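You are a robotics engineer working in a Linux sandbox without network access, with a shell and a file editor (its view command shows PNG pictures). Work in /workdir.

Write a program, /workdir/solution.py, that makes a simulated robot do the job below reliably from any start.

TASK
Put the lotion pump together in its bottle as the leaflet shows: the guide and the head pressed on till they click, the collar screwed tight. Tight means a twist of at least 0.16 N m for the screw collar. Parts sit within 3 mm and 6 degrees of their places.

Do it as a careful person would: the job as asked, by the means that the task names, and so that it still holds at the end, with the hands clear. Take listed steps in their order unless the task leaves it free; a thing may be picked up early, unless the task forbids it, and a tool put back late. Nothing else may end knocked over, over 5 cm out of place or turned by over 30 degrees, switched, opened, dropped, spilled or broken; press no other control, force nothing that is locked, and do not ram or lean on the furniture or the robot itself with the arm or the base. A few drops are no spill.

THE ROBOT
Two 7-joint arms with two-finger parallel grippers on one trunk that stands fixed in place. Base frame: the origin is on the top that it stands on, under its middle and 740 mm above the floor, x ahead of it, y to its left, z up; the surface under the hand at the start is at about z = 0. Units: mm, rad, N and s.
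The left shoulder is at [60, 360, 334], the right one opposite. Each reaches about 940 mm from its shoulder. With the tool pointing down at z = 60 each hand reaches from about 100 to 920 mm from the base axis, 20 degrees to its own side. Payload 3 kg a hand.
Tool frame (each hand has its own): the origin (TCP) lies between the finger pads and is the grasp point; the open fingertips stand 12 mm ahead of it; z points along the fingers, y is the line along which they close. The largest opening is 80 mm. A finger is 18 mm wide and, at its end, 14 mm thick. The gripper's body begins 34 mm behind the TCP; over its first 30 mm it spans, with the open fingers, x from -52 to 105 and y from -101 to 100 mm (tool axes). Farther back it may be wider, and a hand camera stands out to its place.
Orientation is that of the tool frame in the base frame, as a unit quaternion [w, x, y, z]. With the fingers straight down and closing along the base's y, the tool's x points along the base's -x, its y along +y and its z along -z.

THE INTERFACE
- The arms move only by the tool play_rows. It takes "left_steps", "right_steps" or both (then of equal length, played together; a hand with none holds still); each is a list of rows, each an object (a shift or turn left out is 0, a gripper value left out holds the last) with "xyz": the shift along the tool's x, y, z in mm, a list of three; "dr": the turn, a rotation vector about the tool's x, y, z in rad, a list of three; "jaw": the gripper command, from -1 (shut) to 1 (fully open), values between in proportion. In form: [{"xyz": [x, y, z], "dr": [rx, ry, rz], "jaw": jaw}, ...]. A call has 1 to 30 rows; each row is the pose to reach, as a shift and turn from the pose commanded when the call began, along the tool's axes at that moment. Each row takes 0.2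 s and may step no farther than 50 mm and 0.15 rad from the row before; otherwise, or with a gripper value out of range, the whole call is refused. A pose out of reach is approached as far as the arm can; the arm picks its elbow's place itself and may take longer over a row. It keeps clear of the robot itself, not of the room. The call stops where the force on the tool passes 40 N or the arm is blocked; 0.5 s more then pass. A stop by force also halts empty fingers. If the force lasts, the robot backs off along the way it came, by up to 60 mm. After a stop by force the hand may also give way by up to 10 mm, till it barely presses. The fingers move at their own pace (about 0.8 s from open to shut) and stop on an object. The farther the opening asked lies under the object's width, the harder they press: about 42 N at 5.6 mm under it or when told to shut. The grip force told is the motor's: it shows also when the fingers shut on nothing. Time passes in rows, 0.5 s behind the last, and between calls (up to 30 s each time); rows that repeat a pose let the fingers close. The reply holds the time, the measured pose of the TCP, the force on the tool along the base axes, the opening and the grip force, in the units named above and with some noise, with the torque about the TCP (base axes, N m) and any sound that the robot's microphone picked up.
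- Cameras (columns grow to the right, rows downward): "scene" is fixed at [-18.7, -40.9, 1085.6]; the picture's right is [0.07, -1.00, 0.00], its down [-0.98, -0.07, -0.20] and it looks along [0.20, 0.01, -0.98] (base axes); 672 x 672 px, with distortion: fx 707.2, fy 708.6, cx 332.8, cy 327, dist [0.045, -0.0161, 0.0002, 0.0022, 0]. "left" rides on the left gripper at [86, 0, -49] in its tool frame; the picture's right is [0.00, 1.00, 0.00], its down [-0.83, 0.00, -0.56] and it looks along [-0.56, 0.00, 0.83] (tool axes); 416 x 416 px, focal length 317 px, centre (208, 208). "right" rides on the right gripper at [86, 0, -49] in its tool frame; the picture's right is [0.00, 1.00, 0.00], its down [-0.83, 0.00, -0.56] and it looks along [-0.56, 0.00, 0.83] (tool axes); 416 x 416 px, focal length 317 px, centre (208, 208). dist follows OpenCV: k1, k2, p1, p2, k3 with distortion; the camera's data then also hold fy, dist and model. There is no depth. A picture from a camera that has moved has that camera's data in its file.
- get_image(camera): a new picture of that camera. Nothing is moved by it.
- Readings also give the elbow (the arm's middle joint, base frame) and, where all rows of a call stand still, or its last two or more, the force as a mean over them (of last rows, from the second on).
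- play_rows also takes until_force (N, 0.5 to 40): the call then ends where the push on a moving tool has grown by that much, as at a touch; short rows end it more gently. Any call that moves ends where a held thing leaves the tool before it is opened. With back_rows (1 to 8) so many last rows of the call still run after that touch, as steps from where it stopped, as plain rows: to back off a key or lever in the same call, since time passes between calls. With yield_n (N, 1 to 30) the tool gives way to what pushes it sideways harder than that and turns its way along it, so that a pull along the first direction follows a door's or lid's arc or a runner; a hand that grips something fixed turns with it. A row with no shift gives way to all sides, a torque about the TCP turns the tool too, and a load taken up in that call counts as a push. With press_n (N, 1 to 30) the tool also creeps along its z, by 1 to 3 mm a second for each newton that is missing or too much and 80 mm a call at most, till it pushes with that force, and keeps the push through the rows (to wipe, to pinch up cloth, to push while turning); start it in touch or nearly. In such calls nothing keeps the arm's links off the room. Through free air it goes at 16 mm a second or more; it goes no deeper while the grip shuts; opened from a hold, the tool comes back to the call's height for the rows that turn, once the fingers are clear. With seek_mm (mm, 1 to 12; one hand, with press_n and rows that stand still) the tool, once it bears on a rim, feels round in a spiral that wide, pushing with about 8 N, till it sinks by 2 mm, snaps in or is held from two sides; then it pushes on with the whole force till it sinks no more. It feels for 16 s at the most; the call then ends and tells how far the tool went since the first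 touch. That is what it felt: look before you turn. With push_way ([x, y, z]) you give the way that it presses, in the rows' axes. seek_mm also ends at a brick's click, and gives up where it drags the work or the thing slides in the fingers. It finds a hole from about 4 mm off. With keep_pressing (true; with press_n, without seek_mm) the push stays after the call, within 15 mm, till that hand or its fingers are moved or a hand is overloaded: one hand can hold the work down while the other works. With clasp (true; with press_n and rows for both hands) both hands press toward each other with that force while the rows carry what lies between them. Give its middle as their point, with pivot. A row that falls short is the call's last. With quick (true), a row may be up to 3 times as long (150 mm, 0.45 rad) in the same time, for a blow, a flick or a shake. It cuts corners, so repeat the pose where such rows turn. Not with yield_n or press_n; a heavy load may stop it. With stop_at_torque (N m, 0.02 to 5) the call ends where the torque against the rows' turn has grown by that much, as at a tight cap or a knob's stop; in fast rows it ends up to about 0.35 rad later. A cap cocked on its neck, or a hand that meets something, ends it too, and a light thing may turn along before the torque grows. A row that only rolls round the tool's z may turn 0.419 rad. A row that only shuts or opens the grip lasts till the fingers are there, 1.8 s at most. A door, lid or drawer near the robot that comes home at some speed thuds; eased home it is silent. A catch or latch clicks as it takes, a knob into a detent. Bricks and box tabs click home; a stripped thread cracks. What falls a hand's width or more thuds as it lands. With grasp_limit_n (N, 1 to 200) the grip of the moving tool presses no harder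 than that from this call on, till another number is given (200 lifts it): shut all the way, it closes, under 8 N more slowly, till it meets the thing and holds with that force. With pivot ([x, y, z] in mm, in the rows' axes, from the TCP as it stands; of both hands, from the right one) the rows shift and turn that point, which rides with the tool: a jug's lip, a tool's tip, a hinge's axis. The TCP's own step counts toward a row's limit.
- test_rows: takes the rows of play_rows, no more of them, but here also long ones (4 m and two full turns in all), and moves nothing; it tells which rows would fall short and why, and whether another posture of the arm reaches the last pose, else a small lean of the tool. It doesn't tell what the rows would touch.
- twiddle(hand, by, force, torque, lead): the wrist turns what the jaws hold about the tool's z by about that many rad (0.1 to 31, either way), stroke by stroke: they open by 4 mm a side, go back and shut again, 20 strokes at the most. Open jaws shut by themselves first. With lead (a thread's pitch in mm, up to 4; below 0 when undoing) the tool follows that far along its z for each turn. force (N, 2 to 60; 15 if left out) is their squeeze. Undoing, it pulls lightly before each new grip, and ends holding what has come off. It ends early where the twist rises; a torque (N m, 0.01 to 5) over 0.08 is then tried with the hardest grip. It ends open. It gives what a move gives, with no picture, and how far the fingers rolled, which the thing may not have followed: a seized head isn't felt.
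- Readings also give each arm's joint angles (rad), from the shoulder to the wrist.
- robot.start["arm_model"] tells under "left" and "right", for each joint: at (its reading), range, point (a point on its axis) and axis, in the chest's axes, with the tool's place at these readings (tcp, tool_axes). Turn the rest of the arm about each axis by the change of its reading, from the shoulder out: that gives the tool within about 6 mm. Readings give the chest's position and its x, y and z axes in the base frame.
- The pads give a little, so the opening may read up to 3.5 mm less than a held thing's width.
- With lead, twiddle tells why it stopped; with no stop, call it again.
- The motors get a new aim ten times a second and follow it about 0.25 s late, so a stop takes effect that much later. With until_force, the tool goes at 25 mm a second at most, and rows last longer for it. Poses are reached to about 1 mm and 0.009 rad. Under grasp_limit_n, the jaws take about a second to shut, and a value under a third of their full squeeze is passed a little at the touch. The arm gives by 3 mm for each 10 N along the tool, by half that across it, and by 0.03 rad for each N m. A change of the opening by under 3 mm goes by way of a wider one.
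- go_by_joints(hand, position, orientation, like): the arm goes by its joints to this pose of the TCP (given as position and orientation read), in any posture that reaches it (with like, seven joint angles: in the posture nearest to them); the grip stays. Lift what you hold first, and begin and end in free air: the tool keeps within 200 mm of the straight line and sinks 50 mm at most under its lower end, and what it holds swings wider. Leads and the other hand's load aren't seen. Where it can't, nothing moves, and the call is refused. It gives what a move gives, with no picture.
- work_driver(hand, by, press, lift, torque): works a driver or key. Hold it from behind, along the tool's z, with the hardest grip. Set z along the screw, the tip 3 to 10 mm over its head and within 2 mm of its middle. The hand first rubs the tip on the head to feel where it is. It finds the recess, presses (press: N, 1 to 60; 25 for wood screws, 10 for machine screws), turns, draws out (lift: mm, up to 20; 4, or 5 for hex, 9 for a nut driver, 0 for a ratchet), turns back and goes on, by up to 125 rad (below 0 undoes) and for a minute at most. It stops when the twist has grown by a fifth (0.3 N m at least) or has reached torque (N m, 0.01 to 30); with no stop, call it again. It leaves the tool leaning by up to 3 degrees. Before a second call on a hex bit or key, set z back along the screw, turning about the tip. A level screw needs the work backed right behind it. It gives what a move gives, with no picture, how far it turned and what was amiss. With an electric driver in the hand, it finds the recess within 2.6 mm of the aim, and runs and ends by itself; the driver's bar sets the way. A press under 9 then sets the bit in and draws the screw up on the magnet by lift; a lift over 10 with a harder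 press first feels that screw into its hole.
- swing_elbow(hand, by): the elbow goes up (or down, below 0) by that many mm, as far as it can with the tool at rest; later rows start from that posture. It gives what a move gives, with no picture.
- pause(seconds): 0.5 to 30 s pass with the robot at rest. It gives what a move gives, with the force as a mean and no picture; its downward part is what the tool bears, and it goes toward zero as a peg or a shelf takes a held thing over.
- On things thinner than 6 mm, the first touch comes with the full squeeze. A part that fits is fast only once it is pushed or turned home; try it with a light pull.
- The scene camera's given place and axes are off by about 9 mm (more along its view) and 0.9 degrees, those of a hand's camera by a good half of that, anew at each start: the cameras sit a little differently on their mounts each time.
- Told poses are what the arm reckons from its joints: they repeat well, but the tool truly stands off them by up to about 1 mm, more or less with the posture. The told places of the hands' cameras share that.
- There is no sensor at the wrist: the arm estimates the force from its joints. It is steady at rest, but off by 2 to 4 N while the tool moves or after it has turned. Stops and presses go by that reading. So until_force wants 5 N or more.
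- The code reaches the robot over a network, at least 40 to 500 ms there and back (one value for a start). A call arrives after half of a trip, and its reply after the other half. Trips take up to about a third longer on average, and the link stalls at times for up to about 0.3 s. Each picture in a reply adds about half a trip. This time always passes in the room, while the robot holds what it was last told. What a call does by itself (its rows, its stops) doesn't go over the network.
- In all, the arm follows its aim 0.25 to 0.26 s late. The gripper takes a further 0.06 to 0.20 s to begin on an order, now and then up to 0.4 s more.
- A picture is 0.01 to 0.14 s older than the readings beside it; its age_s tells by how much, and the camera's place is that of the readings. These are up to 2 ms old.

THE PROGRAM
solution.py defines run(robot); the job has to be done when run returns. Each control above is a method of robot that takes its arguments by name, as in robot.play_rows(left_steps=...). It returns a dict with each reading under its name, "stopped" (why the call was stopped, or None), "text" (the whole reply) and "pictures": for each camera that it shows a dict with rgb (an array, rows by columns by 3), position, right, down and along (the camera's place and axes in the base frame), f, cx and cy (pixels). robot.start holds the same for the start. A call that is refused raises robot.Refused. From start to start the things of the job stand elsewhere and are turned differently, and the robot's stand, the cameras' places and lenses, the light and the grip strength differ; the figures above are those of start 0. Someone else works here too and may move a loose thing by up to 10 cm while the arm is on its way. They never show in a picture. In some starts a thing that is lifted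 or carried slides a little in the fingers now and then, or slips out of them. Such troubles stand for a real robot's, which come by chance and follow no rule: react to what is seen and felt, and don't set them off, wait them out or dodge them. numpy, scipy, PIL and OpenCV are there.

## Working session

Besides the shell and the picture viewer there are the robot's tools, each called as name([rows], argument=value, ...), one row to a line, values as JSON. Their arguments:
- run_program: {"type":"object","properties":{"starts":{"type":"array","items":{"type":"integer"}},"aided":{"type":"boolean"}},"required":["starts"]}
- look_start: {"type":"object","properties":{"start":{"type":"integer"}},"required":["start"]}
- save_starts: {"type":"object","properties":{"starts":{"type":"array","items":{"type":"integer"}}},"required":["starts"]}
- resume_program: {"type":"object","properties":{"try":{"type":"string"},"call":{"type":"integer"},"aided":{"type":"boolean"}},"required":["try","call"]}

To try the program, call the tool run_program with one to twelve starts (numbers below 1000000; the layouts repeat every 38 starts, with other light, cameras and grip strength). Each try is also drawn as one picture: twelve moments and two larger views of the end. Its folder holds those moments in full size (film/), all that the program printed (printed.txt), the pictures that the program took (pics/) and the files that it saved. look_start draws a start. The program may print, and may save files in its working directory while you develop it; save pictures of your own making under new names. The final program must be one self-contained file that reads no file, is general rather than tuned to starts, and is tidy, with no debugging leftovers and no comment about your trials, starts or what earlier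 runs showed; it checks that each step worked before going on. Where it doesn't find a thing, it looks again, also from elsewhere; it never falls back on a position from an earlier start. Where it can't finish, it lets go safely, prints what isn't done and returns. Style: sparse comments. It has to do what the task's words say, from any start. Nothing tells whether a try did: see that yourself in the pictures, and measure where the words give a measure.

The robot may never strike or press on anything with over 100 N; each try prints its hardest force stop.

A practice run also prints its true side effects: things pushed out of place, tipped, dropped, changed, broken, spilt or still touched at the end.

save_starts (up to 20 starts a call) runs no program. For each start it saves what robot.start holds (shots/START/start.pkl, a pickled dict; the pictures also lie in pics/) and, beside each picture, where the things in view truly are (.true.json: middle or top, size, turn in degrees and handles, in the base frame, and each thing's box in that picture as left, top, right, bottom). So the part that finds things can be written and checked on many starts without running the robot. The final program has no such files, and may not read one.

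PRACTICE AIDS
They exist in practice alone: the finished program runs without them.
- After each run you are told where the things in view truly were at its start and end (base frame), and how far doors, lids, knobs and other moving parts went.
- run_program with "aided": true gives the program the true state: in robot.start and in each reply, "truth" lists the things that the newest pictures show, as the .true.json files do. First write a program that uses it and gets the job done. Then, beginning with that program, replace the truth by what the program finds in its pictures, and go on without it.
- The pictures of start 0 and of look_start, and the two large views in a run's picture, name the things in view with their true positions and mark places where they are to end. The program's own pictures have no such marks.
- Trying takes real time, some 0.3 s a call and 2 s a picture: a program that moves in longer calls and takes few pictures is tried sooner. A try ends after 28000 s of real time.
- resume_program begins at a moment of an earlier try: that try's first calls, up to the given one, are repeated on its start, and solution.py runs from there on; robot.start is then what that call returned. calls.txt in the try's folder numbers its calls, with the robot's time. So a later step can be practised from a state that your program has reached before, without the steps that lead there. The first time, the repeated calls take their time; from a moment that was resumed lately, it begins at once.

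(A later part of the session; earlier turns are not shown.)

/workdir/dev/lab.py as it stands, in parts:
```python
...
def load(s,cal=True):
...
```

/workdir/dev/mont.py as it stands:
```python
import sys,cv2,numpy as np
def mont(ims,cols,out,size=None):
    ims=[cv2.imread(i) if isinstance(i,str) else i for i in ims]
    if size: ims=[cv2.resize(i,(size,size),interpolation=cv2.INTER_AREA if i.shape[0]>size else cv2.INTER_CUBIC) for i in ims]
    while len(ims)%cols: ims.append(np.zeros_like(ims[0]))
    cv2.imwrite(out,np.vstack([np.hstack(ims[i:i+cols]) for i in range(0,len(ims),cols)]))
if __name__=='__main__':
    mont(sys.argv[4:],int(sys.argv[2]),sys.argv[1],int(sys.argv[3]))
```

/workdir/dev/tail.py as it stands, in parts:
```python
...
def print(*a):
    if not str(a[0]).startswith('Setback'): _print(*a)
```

```bash
cd /workdir && cat src/40_view.py src/50_scene.py; cat dev/tail.py
```

```text
# Seeing

CAMERA = pose(np.transpose([[0, 1, 0], [-0.827, 0, -0.5622], [-0.5622, 0, 0.827]]), (85.9, 0, -48.7))

PAD_EDGES = [((7.4, 1.5, 10.1), (7.5, 9, 10.15)), ((9.3, 9.33, 8.3), (9.3, 9.39, -5.1)), ((7.8, 7.96, -6.8), (-8.2, 7.96, -6.8)),
             ((-8.7, 1.5, -6.1), (-8.7, 7.5, -6.2)), ((9.1, 2, -6.3), (9.1, 8, -6.3))]


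def blurred(image, sigma):
    return cv2.GaussianBlur(image, (0, 0), sigma)


def slope_of(image):
    return cv2.Scharr(image, -1, 1, 0) + 1j * cv2.Scharr(image, -1, 0, 1)


def morphed(image, operation, size):
    return cv2.morphologyEx(image, operation, cv2.getStructuringElement(cv2.MORPH_ELLIPSE, (size, size)))


def ramp(values, low, high):
    return np.clip((values - low) / (high - low), 0, 1)


def finger_solids(opening):
    one = [box(-9.5, 9.5, -0.5, 15, -6.5, 12.5), box(-11, 11, 8, 24, -14, -4), box(-12, 12, 14, 34, -40, -12)]
    return [solid for side in (0, np.pi) for solid in placed(pose(about(2, side)) @ shift(y=opening / 2), one)]


def finger_shape(opening):
    edges = [np.add(ends, (0, opening / 2, 0)) * (1, side, 1) for ends in PAD_EDGES for side in (1, -1)]
    return Shape([cylinder(1, 0, 1)], [rod(*ends, count=8) for ends in edges], {})


def nudged(T, x, centre):
    """The poses T shifted by x[:3] and turned by x[3:] about their own point `centre`."""
    R = turn(np.reshape(x, (-1, 6))[:, 3:]).reshape(np.shape(x)[:-1] + (3, 3)) @ T[..., :3, :3]
    return pose(R, T[..., :3, 3] + (T[..., :3, :3] - R) @ centre + x[..., :3])


class View:
    """One picture from a hand camera, as maps of edge direction and of colour."""

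    def __init__(self, arm, picture, opening):
        self.arm, self.opening, self.rgb = arm, opening, np.asarray(picture['rgb'])
        axes = Rotation.from_matrix(np.transpose([picture[key] for key in ('right', 'down', 'along')]))
        self.tool = pose(axes.as_matrix(), picture['position']) @ inv(CAMERA)
        self.focus, self.centre = picture['f'], complex(picture['cx'] - 0.5, picture['cy'] - 0.5)
        mixed = self.rgb @ np.float32([[1, 0.9, 0.5], [1, -0.9, 0.5], [1, 0, -1]])
        slope = slope_of(blurred(mixed, 0.75) - blurred(mixed, 3.5))
        slope /= np.median(np.abs(slope[::3, ::3]), (0, 1)) + 12
        energy = (np.abs(slope) ** 2).sum(-1)
        self.maps = {(0, False): (slope ** 2).sum(-1) / (3 * blurred(energy, 2) + 7)}
        self.hand = placed(self.tool, finger_solids(opening))
        self.shade([])

    @property
    def T(self):
        return self.tool @ self.arm.mount

    def from_hand(self):
        """The same picture, placed in the tool's frame."""
        view = copy.copy(self)
        view.tool = pose()
        view.shade(finger_solids(self.opening))
        return view

    def edges(self, blur=0, shiny=False):
        """Edge strength, about 1 on a clear edge, with twice the angle of its normal as the phase."""
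        if (blur, shiny) not in self.maps:
            if blur:
                sharp = self.edges(0, shiny) * float(np.hypot(1, blur / 0.8))
                self.maps[blur, shiny] = blurred(sharp.real, blur) + 1j * blurred(sharp.imag, blur)
            else:
                self.maps[blur, shiny] = 0.7 * self.edges() + slope_of(blurred(np.float32(self.tone('glinting')), 1)) ** 2 / 170
        return self.maps[blur, shiny]

    def tone(self, name):
        if name not in self.maps:
            logs = np.log(blurred(self.rgb.astype(np.float32), 0.7) + 8)
            red, yellow, light = logs[..., 0] - logs[..., 1], logs[..., 1] - logs[..., 2], logs.mean(-1)
            grey = np.hypot(red, yellow) < max(0.25, np.quantile(np.hypot(red, yellow), 0.05))
            red, yellow = red - np.median(red[grey]), yellow - np.median(yellow[grey])
            around = cv2.medianBlur((light * 45).astype(np.uint8), 181) / np.float32(45)
            glints = morphed(morphed(logs[..., 1:].mean(-1), cv2.MORPH_TOPHAT, 7), cv2.MORPH_CLOSE, 11)
            clear = self.edges() * ramp(np.abs(self.edges(1)), 0.2, 0.45)
            edgy = blurred(np.abs(clear), 4)
            curved = edgy - np.hypot(blurred(clear.real, 4), blurred(clear.imag, 4))
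            tones = {'green': ramp(-red, 0.12, 0.25) * ramp(yellow, -0.06, 0.02),
                     'blue': ramp(-red, 0.1, 0.25) * ramp(-yellow, 0.1, 0.25),
                     'orange': ramp(red, 0.36, 0.55) * ramp(yellow, 0.1, 0.3),
                     'wood': ramp(red, 0.08, 0.18) * ramp(yellow, 0.15, 0.3),
                     'dark': ramp(around - light, 0.25, 0.6) * ramp(np.hypot(red, yellow), 0.3, 0.15),
                     'glinting': ramp(glints - np.median(glints), 0.04, 0.25), 'edgy': ramp(edgy + 2 * curved, 0.03, 0.3)}
            self.maps.update({key: value.astype(np.float16) for key, value in tones.items()})
        return self.maps[name]

    def pixel(self, points):
        return self.centre + self.focus * (points[..., 0] + 1j * points[..., 1]) / np.maximum(points[..., 2], 1)

    def at(self, image, pixels):
        scale = image.shape[0] / self.rgb.shape[0]
        rows, columns = (((v + 0.5) * scale).clip(0, n - 1).astype(int) for v, n in zip((pixels.imag, pixels.real), image.shape))
        return image[rows, columns]

    def rays(self):
        rows, columns = np.mgrid[1.5:self.rgb.shape[0]:4, 1.5:self.rgb.shape[1]:4]
        return np.dstack([columns - self.centre.real, rows - self.centre.imag, 0 * rows + self.focus]) / self.focus @ self.T[:3, :3].T

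    def shade(self, solids, ignored=()):
        """Notes how far the camera sees before the solids are in the way, and blanks out the ignored ones."""
        self.depth = first_hit(solids, self.T[:3, 3], self.rays(), 0.5)
        self.depth[np.isfinite(first_hit(ignored, self.T[:3, 3], self.rays(), 3))] = -np.inf
        self.depth[[0, -1]] = self.depth[:, [0, -1]] = -np.inf

    def sees(self, points, pixels):
        return (points[..., 2] > 20) & (points[..., 2] < self.at(self.depth, pixels) + 5)

    def trace(self, shape, local):
        """The outline for poses in the camera's frame: its points, pixels, normals and visible lengths."""
        turned, origin = np.swapaxes(local[:, :3, :3], 1, 2).astype(np.float32), local[:, None, :3, 3].astype(np.float32)
        eyes = -(turned * origin).sum(-1)
        _, first, group = np.unique(np.round(unit(eyes - shape.middle) * 9) @ [1, 32, 1024], True, True)
        points, along = (v.astype(np.float32)[group] for v in shape.outline(eyes[first]))
        there = points @ turned + origin
        pixels = self.pixel(there)
        step = 10 * (self.pixel(there + 0.1 * along @ turned) - pixels)
        length = np.abs(step)
        return points, pixels, 1j * step / (length + 1e-6), length * self.sees(there, pixels)

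    def ranges(self, shape, poses):
        """How far ahead each pose lies; 0 where it is out of the picture."""
        middle = apply(inv(self.T), shape.centre(poses))
        ahead = middle[..., 2]
        return ahead * (ahead > 30) * (np.abs(middle[..., :2]).max(-1) < ahead * self.centre.real / self.focus + shape.size)


def match(shape, poses, views, blur=0, strict=0):
    """For each pose, how many pixels of its outline lie within about `blur` mm of edges, and how many are in view.

    Strictness discounts edges that all run one way."""
    found, total = np.zeros((2, len(poses)))
    for view in views:
        ranges = view.ranges(shape, poses)
        near = ranges > 0
        if near.any():
            level = round(2 * np.log2(np.clip(blur * view.focus / np.median(ranges[near]), 1, 8)))
            _, pixels, normals, lengths = view.trace(shape, inv(view.T) @ poses[near])
            phases = normals.conj() ** 2
            edges = (view.at(view.edges(2 ** (level / 2), shape.shiny), pixels) * phases).real.clip(-0.3, 0.8) / 0.8
            hits, length = (lengths * edges).sum(-1), lengths.sum(-1)
            found[near] += hits - strict * np.abs((lengths * phases * (edges - (hits / (length + 1))[:, None])).sum(-1))
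            total[near] += length
    return found, total


def climb(merit, starts, centre, spread, blurs, tries=60):
    """Random search round each start with shrinking steps, dropping the poorer starts; the best come first."""
    chance = np.random.default_rng(0)
    for k, blur in enumerate(blurs):
        steps = chance.normal(size=(len(starts), tries, 6)) * spread * 0.65 ** k
        steps[:, 0] = 0
        trials = nudged(starts[:, None], steps, centre)
        merits = merit(trials.reshape(-1, 4, 4), blur).reshape(len(starts), -1)
        order = np.argsort(-merits.max(1))[:max(4, int(0.75 * len(starts)))]
        starts = trials[order, merits.argmax(1)[order]]
    return starts


def settle(sights, spread, reaches=(2.5, 1.5, 1, 1)):
    """Least squares for the x that lays the outlines sights(x) on the edges; x is expected within the spread."""
    free = np.diag(spread)[np.nonzero(spread)]
    x = np.zeros(len(free))
    offsets = np.linspace(-5, 5, 31)
    for reach in reaches:
        aims = []
        for view, shape, local, trust in sights(x @ free):
            points, pixels, normals, lengths = (v[0] for v in view.trace(shape, local[None]))
            line = pixels[:, None] + offsets * normals[:, None]
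            edge = map_coordinates(view.edges(0, shape.shiny), [line.imag, line.real], order=1)
            edge = np.maximum((edge * normals[:, None].conj() ** 2).real, 1e-3) ** 2
            near = edge * np.exp(-0.5 * (offsets / reach) ** 2)
            edge *= np.abs(offsets - offsets[near.argmax(1), None]) < 1.5
            aims.append((view, points, (line * edge).sum(1) / edge.sum(1), normals.conj() * np.sqrt(trust * lengths * near.max(1))))

        def misses(x):
            return np.concatenate([((view.pixel(apply(sight[2], points)) - aim) * weight).real
                                   for (view, points, aim, weight), sight in zip(aims, sights(x @ free))] + [x])

        here = misses(x)
        slopes = np.transpose([misses(x + step) - here for step in 1e-3 * np.eye(len(x))]) * 1e3
        x -= np.linalg.lstsq(slopes, here)[0]
    return x @ free

# Finding things

GRID = np.dstack(np.meshgrid(np.arange(-60, 721, 4), np.arange(-720, 721, 4), 0, indexing='ij')).astype(np.float32)
FIXTURES = ('holder', 'large board', 'small board', 'leaflet')


def tint(shape, poses, views):
    """For each pose, the share of its spots that show their colour."""
    votes, count = np.zeros((2, len(poses)))
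    for view, (tone, spots) in itertools.product(views, shape.spots.items()):
        there = carried(inv(view.T) @ poses, spots)
        pixels = view.pixel(there)
        seen = view.sees(there, pixels) / len(spots)
        votes += (seen * view.at(view.tone(tone), pixels)).sum(-1)
        count += seen.sum(-1)
    return votes / (count + 0.3)


def merit_of(shape, views, strict=0):
    def merit(poses, blur):
        found, total = match(shape, poses, views, blur, strict)
        return found * (0.3 + tint(shape, poses, views)) if shape.shiny else found - 0.2 * total
    return merit


def fitted(shape, start, views, spread):
    spread = np.array(spread)
    T = climb(merit_of(shape, views), np.array([start] * 2), shape.middle, spread, max(spread) * 0.6 ** np.arange(5))[0]
    T = eased(shape, T, views, spread)
    if not shape.period:
        T[:3, :3] = turn_onto(start[:3, 2], T[:3, 2]) @ start[:3, :3]
    return T


def eased(shape, T, views, spread):
    x = settle(lambda x: [(view, shape, inv(view.T) @ nudged(T, x, shape.middle), 0.2) for view in views], spread)
    return nudged(T, x, shape.middle)


def varied(shape, poses, count, crowd=1):
    """The first poses, with no more than `crowd` of them at one place."""
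    centres, kept = shape.centre(poses), []
    for k, centre in enumerate(centres):
        if len(kept) < count and (norm(centres[kept] - centre) < 15).sum() < crowd:
            kept.append(k)
    return poses[kept]


class Scene:
    """Where the things are, as far as they have been seen."""

    def __init__(self):
        self.where, self.barren = {}, []

    def solids(self, but=(), above=0):
        return [solid for name, T in self.where.items() if name not in but for solid in placed(T, SHAPES[name].solids)
                if name not in FIXTURES or solid[0][2, 3] + solid[1][2] > above]

    def ground(self, points, name):
        slabs = [] if name in FIXTURES else [solid for solid in self.solids(set(SHAPES) - set(FIXTURES[:3])) if not solid[2]]
        return np.maximum(101 - first_hit(slabs, points * [1, 1, 0] + 100 * EZ, -EZ, -1), 0)

    def rested(self, name, poses):
        hull = carried(poses, SHAPES[name].hull)
        return pose(p=(self.ground(hull, name) - hull[..., 2]).max(-1)[..., None] * EZ) @ poses

    def shade(self, views, name, blank=False):
        solids = POST + ARM_BASES + self.solids([name], above=9.5)
        for view in views:
            view.shade([] if blank else view.hand + solids, view.hand + solids if blank else [])

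    def guesses(self, name, views):
        """For each way that the thing can rest, poses at which the pictures agree on its colours."""
        shape, plans = SHAPES[name], {}
        ground = self.ground(GRID, name)

        def plan(tone, height):
            if (tone, height) not in plans:
                points, votes, count = GRID + np.float32((ground[..., None] + height) * EZ), 0, 0.7
                for view in views:
                    there = carried(np.float32(inv(view.T)), points.reshape(-1, 3))
                    pixels = view.pixel(there)
                    seen = view.sees(there, pixels)
                    votes, count = votes + seen * np.float32(view.at(view.tone(tone), pixels)), count + seen
                plans[tone, height] = (votes / count * (count > 2)).reshape(ground.shape)
            return plans[tone, height]

        for turns in shape.postures():
            poses, scores = [], []
            for T in turns:
                score = np.mean([np.roll(plan(tone, 4 * z), (-x, -y), (0, 1)) for tone, spots in shape.spots.items()
                                 for x, y, z in np.round(apply(T, spots) / 4).astype(int)], 0)
                peaks = np.where(score >= maximum_filter(score, 3) - 0.2 / len(turns), score, 0).ravel()
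                best = np.argsort(-peaks)[:30 + 600 // len(turns)]
                poses.append(pose(p=GRID.reshape(-1, 3)[best]) @ T)
                scores.append(peaks[best])
            scores = np.concatenate(scores)
            yield self.rested(name, np.concatenate(poses)[scores >= 0.3 * scores.max()])

    def around(self, name, T):
        shape = SHAPES[name]
        steps = np.arange(-10, 11, 1.25 if shape.size < 10 else 2.5)
        places = pose(p=shape.centre(T) + list(itertools.product(steps, steps, [0])))
        return [self.rested(name, (places[:, None] @ turns).reshape(-1, 4, 4)) for turns in shape.postures()] + [T[None]]

    def search(self, name, views, near=None, blur=4.5):
        """Candidate poses of a thing and their likeness, the best first."""
        shape, candidates = SHAPES[name], []
        self.shade(views, name, blank=True)
        merit = merit_of(shape, views, strict=name not in FIXTURES)
        blurs = min(blur, shape.size / 4) * np.array([1, 1, 0.6, 0.6, 0.3, 0.3])
        lean = 0 if name in FIXTURES + ('ball',) else 0.08
        spread = np.array([1, 1, 0, 0, 0, 0]) * (2 + shape.size / 30) + [0, 0, 0, lean, lean, min(0.1, 6 / shape.size)]
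        for poses in [*self.guesses(name, views), *([] if near is None else self.around(name, near))]:
            poses = varied(shape, poses[np.argsort(-self.likeness(name, poses, views, blurs[0]))], 20, crowd=5)
            candidates.append(climb(lambda P, blur: merit(self.rested(name, P), blur), poses, shape.middle, spread, blurs, 24))
        poses = self.rested(name, np.concatenate(candidates))
        scores = self.likeness(name, poses, views) * (0.96 + 0.04 * poses[:, 2, 2])
        if near is not None:
            scores *= ramp(norm(shape.centre(poses) - shape.centre(near)), 400, 10)
        return poses[np.argsort(-scores)], -np.sort(-scores)

    def likeness(self, name, poses, views, blur=0):
        shape = SHAPES[name]
        found, total = match(shape, poses, views, blur, strict=1.3)
        score = found / (total + 4 * shape.size)
        if 'edgy' not in shape.spots:
            score *= ramp(tint(shape, poses, views), -0.05, 0.35)
        if name not in FIXTURES:
            others = self.solids([name], above=9.5) + POST + ARM_BASES
            score *= ramp(distance(others, carried(poses, np.vstack([shape.hull, shape.middle / 2]))).min(-1), -7, -2)
        for part, place in self.barren:
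            score *= np.where((part == name) & (norm(shape.centre(poses) - place) < 12), 0.6, 1)
        return score

    def refine(self, name, T, views):
        """The pose near T that fits the pictures best, at a resting tilt if that fits about as well."""
        shape = SHAPES[name]
        self.shade(views, name)
        free = np.array([2, 2, 2, 0.06, 0.06, 0.06])
        if name not in FIXTURES + ('ball',):
            T = fitted(shape, T, views, free)
        ups = np.concatenate([shape.rests[:, 2], shape.rests[:, 2] * [1, -1, 1]])
        if not shape.period:
            ups = norm(ups[:, :2])[:, None] * unit(T[2, :3] * [1, 1, 0]) + ups * EZ
        tilt = np.cross(T[:3, :3] @ ups[np.argmax(ups @ T[2, :3])], EZ)
        level = fitted(shape, self.rested(name, nudged(T, np.r_[ORIGIN, tilt], shape.middle)), views, free * [1, 1, 0.2, 0, 0, 0.5])
        merits = merit_of(shape, views)(np.array([level, T]), 0)
        return level if merits[0] > merits[1] * (0.8 + norm(tilt)) else T




# ---- development tail
import pickle, time, traceback, base64
np.set_printoptions(precision=1, suppress=True, linewidth=220)
TRUE={'holder':'bottle holder','bottle':'oblong lotion bottle','barrel':'pump barrel','tube':'dip tube','ball':'steel valve ball','spring':'pump spring','plunger':'pump plunger','guide':'stem guide','collar':'screw collar','head':'pump head','leaflet':'lotion pump leaflet','small board':'small pump parts board','large board':'large pump parts board'}
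class Dev:
    n=0; depth=0; truth={}; views=[]; job=None; lines=[]; pics=0
def log(*a, out=False):
    j=Dev.job
    line=f"{Dev.n:4d} {j.reply['clock']:6.1f} "+'  '*Dev.depth+' '.join(str(x) for x in a)
    open('log.txt','a').write(line+'\n')
    if out: print(line)
def brief(x):
    if isinstance(x,Arm): return x.side
    if isinstance(x,Hold): return f'Hold({x.cost:.1f},{x.arm.side},w{x.width},at{x.grasp[:3,3]},z{x.grasp[:3,2].round(2).tolist()})'
    if isinstance(x,np.ndarray) and x.shape==(4,4): return f'T{x[:3,3]}tilt{np.degrees(np.arccos(x[2,2].clip(-1,1))):.1f}'
    if isinstance(x,np.ndarray) and x.size>8: return f'arr{x.shape}'
    if isinstance(x,View): return f'v{x.k}'
    if isinstance(x,(list,tuple)): return '['+','.join(brief(v) for v in x[:6])+']'
    if isinstance(x,(float,np.floating)): return f'{x:.2f}'
    return str(x)
def traced(cls,name,after=None,quiet=False):
    f=getattr(cls,name,None)
    if f is None: return
    def g(self,*a,**k):
        if not quiet: log(name,*[brief(v) for v in a])
        Dev.depth+=1
        try: r=f(self,*a,**k)
        except Trouble as t:
            if not getattr(t,'told',0): t.told=1; log('TROUBLE',name,t,out=True)
            raise
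        finally: Dev.depth-=1
        if r is not None or quiet: log('=',name,*([brief(v) for v in a] if quiet else []),'->',brief(r))
        if after: after(self,r,*a)
        return r
    setattr(cls,name,g)
def err(name,T):
    t=Dev.truth.get(TRUE[name])
    if not t: return ''
    h=apply(T,SHAPES[name].hull); c=(h.min(0)+h.max(0))/2
    if name=='head': c=apply(T,[20.5,0,12])
    return f"{name} err{c-np.array(t['centre'])} z{t['foot_top_z']} age{Dev.n-t['n']}"
_call=Rig.call
def call(self,name,**k):
    Dev.n+=1
    try: r=_call(self,name,**k)
    except Trouble as t:
        if 'refused' in str(t): Dev.n-=1; log('REFUSED',str(t)[:200])
        raise
    for t in r.get('truth') or []:
        if name=='get_image': Dev.truth[t['name']]={**t,'n':Dev.n}
    if name=='play_rows':
        arm=self.arms['right_steps' in k]; rows=k[arm.side+'_steps']
        log('.',arm.side[0],len(rows),'jaw' if 'jaw' in rows[0] else '',{a:b for a,b in k.items() if 'steps' not in a} or '',arm.T[:3,3],'F',arm.read('ft_force'),'M',arm.read('torque').round(2).tolist(),'o',arm.opening,(r['stopped'] or '').replace('stopped in ','STOP ').replace(': the force on the tool changed by as much',' F')[:45],r.get('heard') or '','SHORT '+[l for l in r['text'].splitlines() if 'short' in l][0][-90:] if 'short' in r['text'] else '')
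    elif name=='test_rows': log('test',r['text'][:150])
    elif name!='get_image':
        arm=self.arms[k.get('hand')=='right']
        log('.',name,arm.side[0],arm.T[:3,3],'dq',round(np.abs(arm.q-k['like']).max(),3) if 'like' in k else '','o',arm.opening,r['stopped'] or '',r.get('heard') or '')
    if r.get('heard'): log('HEARD',r['heard'],out='snap' not in str(r['heard']))
    return r
Rig.call=call
_look=Rig.look
def look(self,arm):
    v=_look(self,arm); v.k=Dev.pics; Dev.pics+=1
    Dev.views.append(dict(side=arm.side,pic={k:x for k,x in self.reply['pictures'][arm.side].items()},opening=arm.opening,q=arm.q,n=Dev.n,part=arm.part,held=arm.held,where=dict(self.scene.where),stack=list(self.stack),truth=self.reply.get('truth')))
    log('look',f'v{v.k}')
    return v
Rig.look=look
def after_survey(self,r,*a):
    for n,T in self.scene.where.items(): log('   ',n,brief(T),err(n,T))
def after_aim(self,r,arm,*a):
    log('   ',err(arm.part,arm.T@arm.held),'|',err(PARTS[arm.part].onto,self.scene.where[PARTS[arm.part].onto]),'held',brief(arm.held))
traced(Rig,'survey',after_survey); traced(Rig,'inspect'); traced(Rig,'locate',lambda s,r,n:log('   ',err(n,s.scene.where[n])))
traced(Job,'take_aim',after_aim)
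for n in 'pick hover set_down let_go feed press insert screw verify tighten recover finish release withdraw put_away'.split(): traced(Job,n)
for n in 'still_there find_stack lower seated'.split(): traced(Job,n,quiet=True)
traced(Job,'fetch'); traced(Job,'confirm',lambda s,r,*a:log('CONF',a[0],*s.note))
_fetch=Job.fetch
def fetch(self,name,*a):
    pickle.dump(dict(where=self.scene.where,stack=self.stack,leads=self.leads,mounts=[a.mount for a in self.arms],busy=self.busy and self.busy.side,surveys=self.surveys),open(f'state_{Dev.n}_{name}.pkl','wb'))
    return _fetch(self,name,*a)
Job.fetch=fetch
_init=Rig.__init__
def init(self,robot):
    if 'arm_model' not in robot.start: robot.start['arm_model']=MODEL; robot.start.setdefault('chest position',[0,0,334])
    if 'left_position' not in robot.start: robot.start.update(robot.pause(seconds=0.5)); Dev.n+=1
    Dev.job=self; _init(self,robot)
    if STATE:
        s=pickle.loads(base64.b64decode(STATE))
        self.scene.where,self.stack,self.leads,self.surveys=s['where'],s['stack'],s['leads'],s['surveys']
        for a,m in zip(self.arms,s['mounts']):
            a.mount=m
            if a.side==s['busy']: self.busy=a
        self.wake=lambda:None
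        def once(): del self.survey
        self.survey=once
Rig.__init__=init
_run=run
def run(robot):
    t=time.time()
    try: _run(robot)
    except Exception: print(traceback.format_exc()[-900:])
    finally:
        for v in Dev.views: v['pic']['rgb']=cv2.imencode('.png',np.asarray(v['pic']['rgb']))[1]
        pickle.dump((Dev.views,[a.mount for a in Dev.job.arms]),open('views.pkl','wb'))
        log('END',Dev.job.stack[-1],f'{time.time()-t:.0f}s real',Dev.pics,'pics',out=True)

_print=print
def print(*a):
    if not str(a[0]).startswith('Setback'): _print(*a)
```

```bash
cd /workdir && ls runs/034_start4 runs/034_start11 | head -40; tail -5 runs/034_start4/log.txt; tail -3 runs/034_start4/calls.txt | cut -c1-300; cat runs/034_start4/printed.txt | tail; grep -h CONF runs/034_start*/log.txt | awk '{$1="";$2="";print}' | sort | awk 'NR%3==0' | head -70
```

```text
runs/034_start11:
calls.txt
film
film.png
log.txt
pics
printed.txt
solution.py
state_105_tube.pkl
state_133_ball.pkl
state_164_spring.pkl
state_199_plunger.pkl
state_236_guide.pkl
state_275_collar.pkl
state_312_collar.pkl
state_40_bottle.pkl
state_441_collar.pkl
state_602_collar.pkl
state_660_collar.pkl
state_72_barrel.pkl
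state_761_collar.pkl
state_764_collar.pkl
views.pkl

runs/034_start4:
calls.txt
film
film.png
log.txt
pics
printed.txt
solution.py
  39   74.1   . go_by_joints r [209.  -54.3 322.3] dq 0.024 o 80.0  
  40   74.1   look v14
  41   76.6   . r 1 jaw  [208.5 -54.2 321.9] F [-0.3 -0.3 -2. ] M [-0.31, -0.23, 0.29] o 25.3   
  42   76.6   look v15
  43   79.2   . r 1 jaw  [208.6 -54.2 321.9] F [-0.4 -0.3 -2.2] M [-0.31, -0.11, 0.26] o 80.0   
41 76.6 s play_rows
42 77.1 s get_image
43 79.2 s play_rows
  CONF ball [114.5 109.7] [203.3 203.3] 0.05975295696111309
  CONF ball [126.3 126.3] [199. 199.] 0.003322140468620962
  CONF ball [41. 42.7] [134.1 134.1] 0.07415653599370925
  CONF ball [55.4 55.4] [66.1 66.1] 0.004163733650956577
  CONF ball [64.7 65.2] [143.3 143.3] 0.0439475921549324
  CONF ball [85.5 85.7] [188.6 188.6] 0.019521800017934778
  CONF barrel [305.6 306.2] [863.4 863.4] 0.005834058856880566
  CONF barrel [392.1 394.6] [702.8 702.8] 0.024561207706627793
  CONF barrel [407.5 407.5] [939.3 939.3] 0.011106008739958479
  CONF barrel [432.3 446.4] [890.1 890. ] 0.024569912296451755
  CONF barrel [458.7 458.7] [631.4 631.4] 0.0013894834185963732
  CONF barrel [486.6 484.7] [938.7 938.7] 0.005372168845150901
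  CONF barrel [507.8 507.8] [890.7 890.7] 0.0026666823982586393
  CONF barrel [574.1 574.2] [1016.9 1016.9] 0.004546737923096369
  CONF bottle [373.2 377.8] [1007. 1007.1] 0.04758429359801697
  CONF bottle [449.2 449.2] [996.4 996.4] 0.0032483892951684417
  CONF bottle [499. 499.] [1012.4 1012.4] 0.0020520885442020824
  CONF bottle [650.6 650.5] [1085.2 1085.2] 0.002143260181473396
  CONF bottle [680.4 680.4] [1253.7 1253.7] 0.0005460190556356264
  CONF bottle [725.9 722. ] [1073.9 1073.8] 0.006264595540673177
  CONF bottle [751.8 752.9] [1313.6 1313.6] 0.004854793842663692
  CONF bottle [814.5 824.6] [1366.2 1366.3] 0.07058902781065766
  CONF collar [236.4 233.3] [532.8 532.8] 0.005569669621371318
  CONF collar [348.3 348.3] [488.2 488.2] 0.0018164651370901554
  CONF collar [355.4 352.3] [747.9 747.9] 0.009512376344205585
  CONF collar [420.6 420.6] [525.7 525.7] 0.0007376059243912573
  CONF collar [429.9 429.9] [836.4 836.4] 0.0017392794369562464
  CONF collar [488.8 482.6] [741.8 741.7] 0.024556189643765
  CONF guide [150.7 150.7] [346.1 346.1] 0.002783855991638431
  CONF guide [196.1 196.1] [519.2 519.2] 0.0001130316697633388
  CONF guide [214.4 214.4] [529.3 529.4] 0.0017461438259612331
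  CONF guide [257.1 257.1] [542.8 542.8] 0.001765911292290758
  CONF guide [267.8 267.8] [310.5 310.5] 0.0022838852768922524
  CONF guide [318.9 318.9] [475.9 475.9] 0.0009616261548052763
  CONF plunger [164.2 165. ] [338.9 339. ] 0.02585944381443176
  CONF plunger [188.2 188.2] [267.4 267.4] 0.010433928048738073
  CONF plunger [208.3 208.3] [352.2 352.2] 0.008116356135481236
  CONF plunger [238.1 237.2] [354.8 354.8] 0.0031952024757748183
  CONF plunger [272.1 272. ] [471.2 471.2] 0.0020751457331169
  CONF plunger [317.6 317.6] [562. 562.] 0.0011126450310883446
  CONF spring [0. 7.3] [ 0. 13.1] 9.805221083121408
  CONF spring [122.6 120.7] [257.2 257.2] 0.04338570868008153
  CONF spring [140.4 140.6] [264.9 264.9] 0.038706121073981
  CONF spring [154. 156.9] [377.7 377.6] 0.06192681439206356
  CONF spring [165.4 163.3] [373.1 373.1] 0.028328360231648256
  CONF spring [244.4 241. ] [418.9 418.9] 0.008854770450780496
  CONF spring [92.6 94. ] [236.4 237.2] 1.3850873258874246
  CONF tube [268.6 268.6] [296.1 296.1] 0.003019384899073141
  CONF tube [273.6 273.6] [346.2 346.2] 0.0014306054975737877
  CONF tube [283.5 283.5] [334.1 334.1] 0.0012850259220334682
  CONF tube [293.6 293.6] [356.9 356.9] 0.0019335048937841892
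  CONF tube [348.7 348.7] [360.3 360.3] 0.00042127090649510436
  CONF tube [393.9 394. ] [552.4 552.4] 0.0030980543654102917
  CONF tube [465.1 465.1] [622.2 622.2] 0.002148864405955767
```

```bash
cd /workdir && cat dev/lab.py; cat dev/ed.py; python3 - <<'E'
import json,glob,collections
names=collections.defaultdict(list)
for f in glob.glob('shots/*/pics/*.true.json'):
    s=int(f.split('/')[1])
    d=json.load(open(f))
    for t in (d if isinstance(d,list) else d.get('things',d)):
        names[t['name']].append((s,tuple(round(x) for x in t.get('centre',[])),tuple(t.get('size',[]))))
for n,v in names.items():
    print(n,len(set(x[0] for x in v)), sorted(set(v))[:6] if 'pump' not in n and len(set(x[0] for x in v))<25 else '')
E
```

```text
import sys,pickle,glob,time
sys.path.insert(0,'/workdir/dev')
from mont import mont
for f in sorted(glob.glob('/workdir/src/*.py')): exec(compile(open(f).read(),f,'exec'))
np.set_printoptions(precision=2,suppress=True,linewidth=200)
TRUE={'holder':'bottle holder','bottle':'oblong lotion bottle','barrel':'pump barrel','tube':'dip tube','ball':'steel valve ball','spring':'pump spring','plunger':'pump plunger','guide':'stem guide','collar':'screw collar','head':'pump head','leaflet':'lotion pump leaflet','small board':'small pump parts board','large board':'large pump parts board'}
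SETS=[0,1,2,3,4,5,6,7,8,9,10,11,13,14,15,16,20,23,26,27,30,31,33,36,100,103]
class FakeArm:
    def __init__(s,side): s.side=side; s.mount=CAMERA.copy()
def load(s,cal=True):
    raw,truth=pickle.load(open(f'/workdir/data/{s}.pkl','rb'))
    arms={h:FakeArm(h) for h in('left','right')}
    if cal:
        try:
            for h,m in pickle.load(open(f'/workdir/data/mount{s}.pkl','rb')).items(): arms[h].mount=m
        except FileNotFoundError: pass
    views=[]
    for x in raw:
        v=View(arms[x['side']],x['pic'],x['opening']); v.tag=x['tag']; v.truth={t['name']:t for t in x.get('truth') or []}; v.q=x.get('q'); views.append(v)
    first=dict(truth)
    for v in views[::-1]: first.update(v.truth)
    return arms,views,first
def true_pose(n,t):
    c=np.array(t['centre']); y=np.radians(t['yaw']); z=t['foot_top_z'][0]
    if n=='leaflet': return pose(about(2,y+np.pi/2),[c[0],c[1],0])@shift(-96.5)
    T=pose(about(2,y),[c[0],c[1],z])
    return T@shift(-20.5) if n=='head' else T
def draw(v,items,crop=None,size=416,gain=True):
    """items: (shape, world pose); crop: (centre3d, radius mm)"""
    im=v.rgb[...,::-1].astype(np.float32)
    c=v.centre; k=size/416
    if crop is not None:
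        p=apply(inv(v.T),crop[0]); c=v.pixel(p); k=size/(2*crop[1]*v.focus/max(p[2],20))
    M=np.array([[k,0,size/2-k*c.real],[0,k,size/2-k*c.imag]])
    im=cv2.warpAffine(im,M,(size,size),flags=cv2.INTER_CUBIC)
    im=(255*(im/max(np.quantile(im,0.99),30)).clip(0,1)**0.7).astype(np.uint8).copy()
    for i,(sh,T) in enumerate(items):
        _,px,n,l=(a[0] for a in v.trace(sh,(inv(v.T)@T)[None]))
        for p,nn,ll in zip(px,n,l):
            if ll>0:
                q=(p-c)*k+size/2*(1+1j); d=nn*1j*min(ll*k*0.25,4)
                cv2.line(im,(int((q-d).real*16),int((q-d).imag*16)),(int((q+d).real*16),int((q+d).imag*16)),[(0,0,255),(255,0,255),(0,255,255)][i%3],1,cv2.LINE_AA,4)
    return im
def label(im,t):
    cv2.putText(im,str(t),(3,14),0,0.45,(0,255,0),1,cv2.LINE_AA); return im
def load_run(name):
    d=glob.glob(f'/workdir/runs/{name}*')[0] if '_' not in name else f'/workdir/runs/{name.replace("_","_start")}'
    raw,mounts=pickle.load(open(d+'/views.pkl','rb'))
    arms={h:FakeArm(h) for h in('left','right')}
    for a,m in zip(arms.values(),mounts): a.mount=m
    class Lazy(dict):
        def __missing__(s,k):
            x=raw[k]; v=View(arms[x['side']],{**x['pic'],'rgb':cv2.imdecode(x['pic']['rgb'],1)},x['opening'])
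            v.k,v.n,v.where,v.stack,v.part,v.held,v.q=k,x['n'],x['where'],x['stack'],x['part'],x['held'],x['q']; v.truth={t['name']:t for t in x['truth'] or []}
            if v.part: v.hand+=placed(v.tool@v.held,SHAPES[v.part].solids)
            s[k]=v; return v
    V=Lazy(); V.raw=raw; V.dir=d
    return V
class F:
    def __init__(s,n):
        import glob; s.p=(glob.glob(f'/workdir/src/{n}*.py') or [n])[0]; s.s=open(s.p).read()
    def __enter__(s): return s
    def __exit__(s,t,*a):
        if t is None: open(s.p,'w').write(s.s)
    def rep(s,a,b,new):
        i=s.s.index(a); j=s.s.index(b,i+1) if b else len(s.s); s.s=s.s[:i]+new+s.s[j:]
    def sub(s,a,b):
        assert a in s.s,a
        s.s=s.s.replace(a,b)
bottle holder 40 
oblong lotion bottle 38 
pump barrel 40 
dip tube 40 
steel valve ball 36 
pump spring 39 
pump plunger 38 
stem guide 37 
screw collar 40 
pump head 39 
lotion pump leaflet 40 
large pump parts board 37 
small pump parts board 28 
```

```bash
cd /workdir && ls runs/034_start4/pics | head -8; cat runs/034_start4/pics/*.json | head -c 900; echo; cat dev/det.py; cat src/55_calibrate.py src/00_math.py src/10_kin.py
```

```text
000_left.json
000_left.png
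000_right.json
000_right.png
000_scene.json
000_scene.png
007_left.json
007_left.png
{"position": [460.9, 120.2, 303.8], "right": [0.0007, 1.0, -0.0009], "down": [0.8266, -0.0, 0.5628], "along": [0.5628, -0.0011, -0.8266], "f": 317.1, "cx": 208.0, "cy": 208.0, "age_s": 0.052}{"position": [350.1, -290.6, 372.2], "right": [0.0014, 1.0, -0.0011], "down": [0.8265, -0.0005, 0.5629], "along": [0.5629, -0.0017, -0.8265], "f": 317.1, "cx": 208.0, "cy": 208.0, "age_s": 0.022}{"position": [-75.3, -36.8, 1042.7], "right": [0.1263, -0.992, 0.0], "down": [-0.9619, -0.1225, -0.2443], "along": [0.2423, 0.0309, -0.9697], "f": 664.8, "cx": 332.8, "cy": 327.0, "fy": 666.1, "dist": [0.045, -0.0161, 0.0002, 0.0022, 0], "model": "radial", "age_s": 0.038}{"position": [330.1, 520.7, 469.6], "right": [-0.7819, 0.6234, -0.0041], "down": [0.6233, 0.7817, -0.0196], "along": [-0.009, -0.018, -0.9998], "f": 317.1, "cx": 208.0, "cy": 208.0, "age_s": 0.04}{"position": [450.2, 400.2, 470.1], "right": [
exec(open('/workdir/dev/lab.py').read())
ORDER=FIXTURES+('bottle','collar','head','tube','plunger','barrel','guide','spring','ball')
def err(n,A,B):
    sh=SHAPES[n]; d=norm(apply(A,sh.middle)-apply(B,sh.middle)); c=A[:3,2]@B[:3,2]
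    a=np.arccos(np.clip(abs(c) if n=='spring' else c,-1,1))
    if sh.period: c=A[:3,0]@B[:3,0]; a=max(a,np.arccos(np.clip(abs(c) if sh.period<4 else c,-1,1)))
    return d,np.degrees(a)*(n!='ball')
if __name__=='__main__':
  for s in [int(a) for a in sys.argv[1:]]:
    arms,views,truth=load(s); ref=pickle.load(open(f'/workdir/data/ref{s}.pkl','rb'))
    V=[v for v in views if v.tag=='survey']; sc=Scene(); out=[]; t=time.time()
    for n in ORDER:
        P,S=sc.search(n,V)
        if n not in ref: out.append(f'{n}?'); continue
        E=[err(n,T,ref[n]) for T in P]; ok=[d<8 and a<20 for d,a in E]
        other=max([x for x,e in zip(S,E) if e[0]>20],default=0)
        out.append(f"{n[:3]} {S[0]*100:.0f}/{other*100:.0f}"+('' if ok[0] else f" **BAD {E[0][0]:.0f},{E[0][1]:.0f} rank {ok.index(True) if any(ok) else None}**"))
        sc.where[n]=P[0] if ok[0] else ref[n]
    print(s,' '.join(out),f'{time.time()-t:.0f}s',flush=True)
def calibrate(views):
    """Finds how each camera sits on its hand, from its own fingers and from the holder and boards."""
    groups = {arm: [view for view in views if view.arm is arm] for arm in dict.fromkeys(view.arm for view in views)}
    pads = {arm: [(view, finger_shape(view.opening)) for view in own[:2] + own[-1:]] for arm, own in groups.items()}
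    for arm in groups:
        arm.mount = climb(lambda M, blur: sum(match(shape, view.T @ inv(M), [view], blur)[0] for view, shape in pads[arm]),
                          np.array([CAMERA] * 6), ORIGIN, [6, 6, 6, 0, 0, 0], (1.3, 1.3, 1, 0.6, 0.6, 0, 0, 0), 150)[0]
    scene = Scene()
    for names, blur in ((FIXTURES[:1], 9), (FIXTURES[:3], 6), (FIXTURES[:3], 4.5)):
        scene.where.clear()
        for name in names:
            scene.where[name] = scene.search(name, views, blur=blur)[0][0]
        Scene().shade(views, None)
        for arm, own in groups.items():
            def merit(M, blur):
                return sum(match(SHAPES[name], view.T @ M @ inv(view.tool) @ T, [view], blur)[0]
                           for view in own for name, T in scene.where.items())
            arm.mount = inv(climb(merit, inv([arm.mount] * 2), ORIGIN, np.r_[ORIGIN, [blur / 900] * 3], blur * 0.7 ** np.arange(5))[0])
    arms, things = list(groups), list(scene.where.items())
    starts = np.array([inv(arm.mount) for arm in arms] + [T for _, T in things] + [view.tool for view in views])
    pairs = [(i, k) for i, view in enumerate(views) for k, (name, T) in enumerate(things) if view.ranges(SHAPES[name], T)]

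    def sights(x):
        cameras, places, tools = np.split(nudged(starts, x.reshape(-1, 6), ORIGIN), [len(arms), -len(views)])
        return ([(view, shape, camera, 0.2) for arm, camera in zip(arms, cameras) for view, shape in pads[arm]]
                + [(views[i], SHAPES[things[k][0]], cameras[arms.index(views[i].arm)] @ inv(tools[i]) @ places[k], 0.2)
                   for i, k in pairs])

    spread = [2, 2, 2, 0.02, 0.02, 0.02] * len(arms) + [3, 3, 0, 0, 0, 0.02] * len(things) + [0.5, 0.5, 0.5, 0, 0, 0] * len(views)
    for arm, camera in zip(arms, nudged(starts, settle(sights, spread).reshape(-1, 6), ORIGIN)):
        arm.mount = inv(camera)


"""Assembles the lotion pump in its bottle. Lengths in mm, angles in rad, base frame."""
import copy
import itertools
from collections import namedtuple

import cv2
import numpy as np
from scipy.ndimage import map_coordinates, maximum_filter
from scipy.spatial.transform import Rotation

EX, EY, EZ = np.eye(3)
ORIGIN = np.zeros(3)
DOWN = np.diag([-1.0, 1.0, -1.0])


class Trouble(Exception):
    """A step did not work."""


def norm(v):
    return np.linalg.norm(v, axis=-1)


def unit(v):
    return v / np.maximum(norm(v), 1e-9)[..., None]


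def turn(vector):
    return Rotation.from_rotvec(vector).as_matrix()


def turn_of(R):
    return Rotation.from_matrix(R).as_rotvec()


def turn_onto(a, b):
    return turn(unit(np.cross(a, b)) * np.arctan2(norm(np.cross(a, b)), a @ b))


def about(axis, angle):
    angle = np.asarray(angle, float)
    i, j = (axis + 1) % 3, (axis + 2) % 3
    R = np.zeros(angle.shape + (3, 3))
    R[..., axis, axis] = 1
    R[..., i, i] = R[..., j, j] = np.cos(angle)
    R[..., j, i] = np.sin(angle)
    R[..., i, j] = -R[..., j, i]
    return R


def pose(R=np.eye(3), p=(0, 0, 0)):
    R, p = np.asarray(R, float), np.asarray(p, float)
    T = np.zeros(np.broadcast_shapes(R.shape[:-2], p.shape[:-1]) + (4, 4))
    T[..., :3, :3], T[..., :3, 3], T[..., 3, 3] = R, p, 1
    return T


def shift(x=0, y=0, z=0):
    return pose(p=(x, y, z))


def inv(T):
    return np.linalg.inv(T)


def apply(T, points):
    return np.asarray(points, float) @ T[:3, :3].T + T[:3, 3]


def wrap(angle):
    return (angle + np.pi) % (2 * np.pi) - np.pi


def grid(*ranges):
    return [values.ravel() for values in np.meshgrid(*ranges, indexing='ij')]


def all_round(count):
    return np.arange(count) * 2 * np.pi / count


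def pointing(yaw, lean):
    """The tool's axes when it points down, leaning so that its camera rises."""
    return about(2, yaw) @ about(1, lean) @ DOWN


# Arm kinematics

UPPER_ARM = np.array([82.5, 0, 316])
FOREARM = np.array([-82.5, 0, 384])
WRIST_TO_TCP = np.array([-88.0, 0, 207])


class Chain:
    def __init__(self, model, chest):
        self.shoulder = np.add(model['point'][0], chest)
        self.low, self.high = np.array(model['range']).T
        self.signs = np.ones(7)
        self.signs[::2] = np.sign(model['axis'][0][2])

    def frames(self, q):
        """Poses of the upper arm, forearm, wrist and tool."""
        q = np.moveaxis(q * self.signs, -1, 0)
        upper = about(2, q[0]) @ about(1, q[1]) @ about(2, q[2])
        fore = upper @ about(1, q[3])
        rolled = fore @ about(2, q[4])
        bent = rolled @ about(1, q[5])
        elbow = self.shoulder + upper @ UPPER_ARM
        wrist = elbow + fore @ FOREARM
        return (pose(upper, elbow), pose(rolled, wrist), pose(bent, wrist),
                pose(bent @ about(2, q[6]), wrist + bent @ WRIST_TO_TCP))

    def tool(self, q):
        return self.frames(q)[3]

    def slack(self, q):
        return np.minimum(q - self.low, self.high - q).min(-1)

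    def postures(self, T, step=0.06):
        """Joint angles that reach the poses T, and the index of the pose that each reaches."""
        T = np.reshape(T, (-1, 1, 4, 4))
        q7 = np.arange(self.low[6], self.high[6], step) * self.signs[6]
        bent = T[..., :3, :3] @ about(2, -q7)
        back = np.einsum('...ji,...j', bent, self.shoulder - T[..., :3, 3]) + WRIST_TO_TCP
        a, b = norm(UPPER_ARM), norm(FOREARM)
        with np.errstate(invalid='ignore'):
            q4 = np.arccos((norm(back) ** 2 - a * a - b * b) / (2 * a * b)) + np.arccos(UPPER_ARM @ FOREARM / (a * b))
            seen = -(about(1, -q4) @ UPPER_ARM + FOREARM)
            spread = np.arccos(seen[..., 2] / np.hypot(back[..., 0], back[..., 2]))
        index, column = np.nonzero(np.isfinite(spread))
        bent, back, q4, seen, spread = (v[index, column] for v in (bent, back, q4, seen, spread))
        found = []
        for wrist_side in (1, -1):
            q6 = wrist_side * spread - np.arctan2(back[:, 0], back[:, 2])
            w = np.einsum('nij,nj->ni', about(1, q6), back)
            q5 = np.arctan2(0, seen[:, 0]) - np.arctan2(w[:, 1], w[:, 0])
            U = bent @ about(1, -q6) @ about(2, -q5) @ about(1, -q4)
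            for s in (1, -1):
                q = wrap(np.stack([np.arctan2(s * U[:, 1, 2], s * U[:, 0, 2]), s * np.arccos(U[:, 2, 2].clip(-1, 1)),
                                   np.arctan2(s * U[:, 2, 1], -s * U[:, 2, 0]), q4, q5, q6], 1))
                found.append(np.c_[q, q7[column]] * self.signs)
        q, index = np.concatenate(found), np.tile(index, 4)
        within = self.slack(q) > 0
        return q[within], index[within]

    def jacobian(self, q):
        T = self.tool(q[..., None, :] + np.vstack([np.zeros(7), 1e-5 * np.eye(7)]))
        return T[..., 0, :, :], np.swapaxes(pose_gap(T[..., :1, :, :], T[..., 1:, :, :]), -1, -2) / 1e-5

    def follow(self, q, T, rounds=3):
        """The postures next to q that reach the nearby poses T; NaN where there is none."""
        for _ in range(rounds):
            here, J = self.jacobian(q)
            Jt = np.swapaxes(J, -1, -2)
            step = (Jt @ np.linalg.solve(J @ Jt + 25 * np.eye(6), pose_gap(here, T)[..., None]))[..., 0]
            q = q + step.clip(-0.3, 0.3)
        return np.where((norm(pose_gap(self.tool(q), T)) < 1)[..., None], q, np.nan)


def pose_gap(A, B):
    """Shift and small turn from A to B, the turn weighted as at a 300 mm lever."""
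    twist = np.cross(A[..., :3, :3], B[..., :3, :3], axis=-2).sum(-1) / 2
    return np.concatenate([B[..., :3, 3] - A[..., :3, 3], 300 * twist], -1)
```

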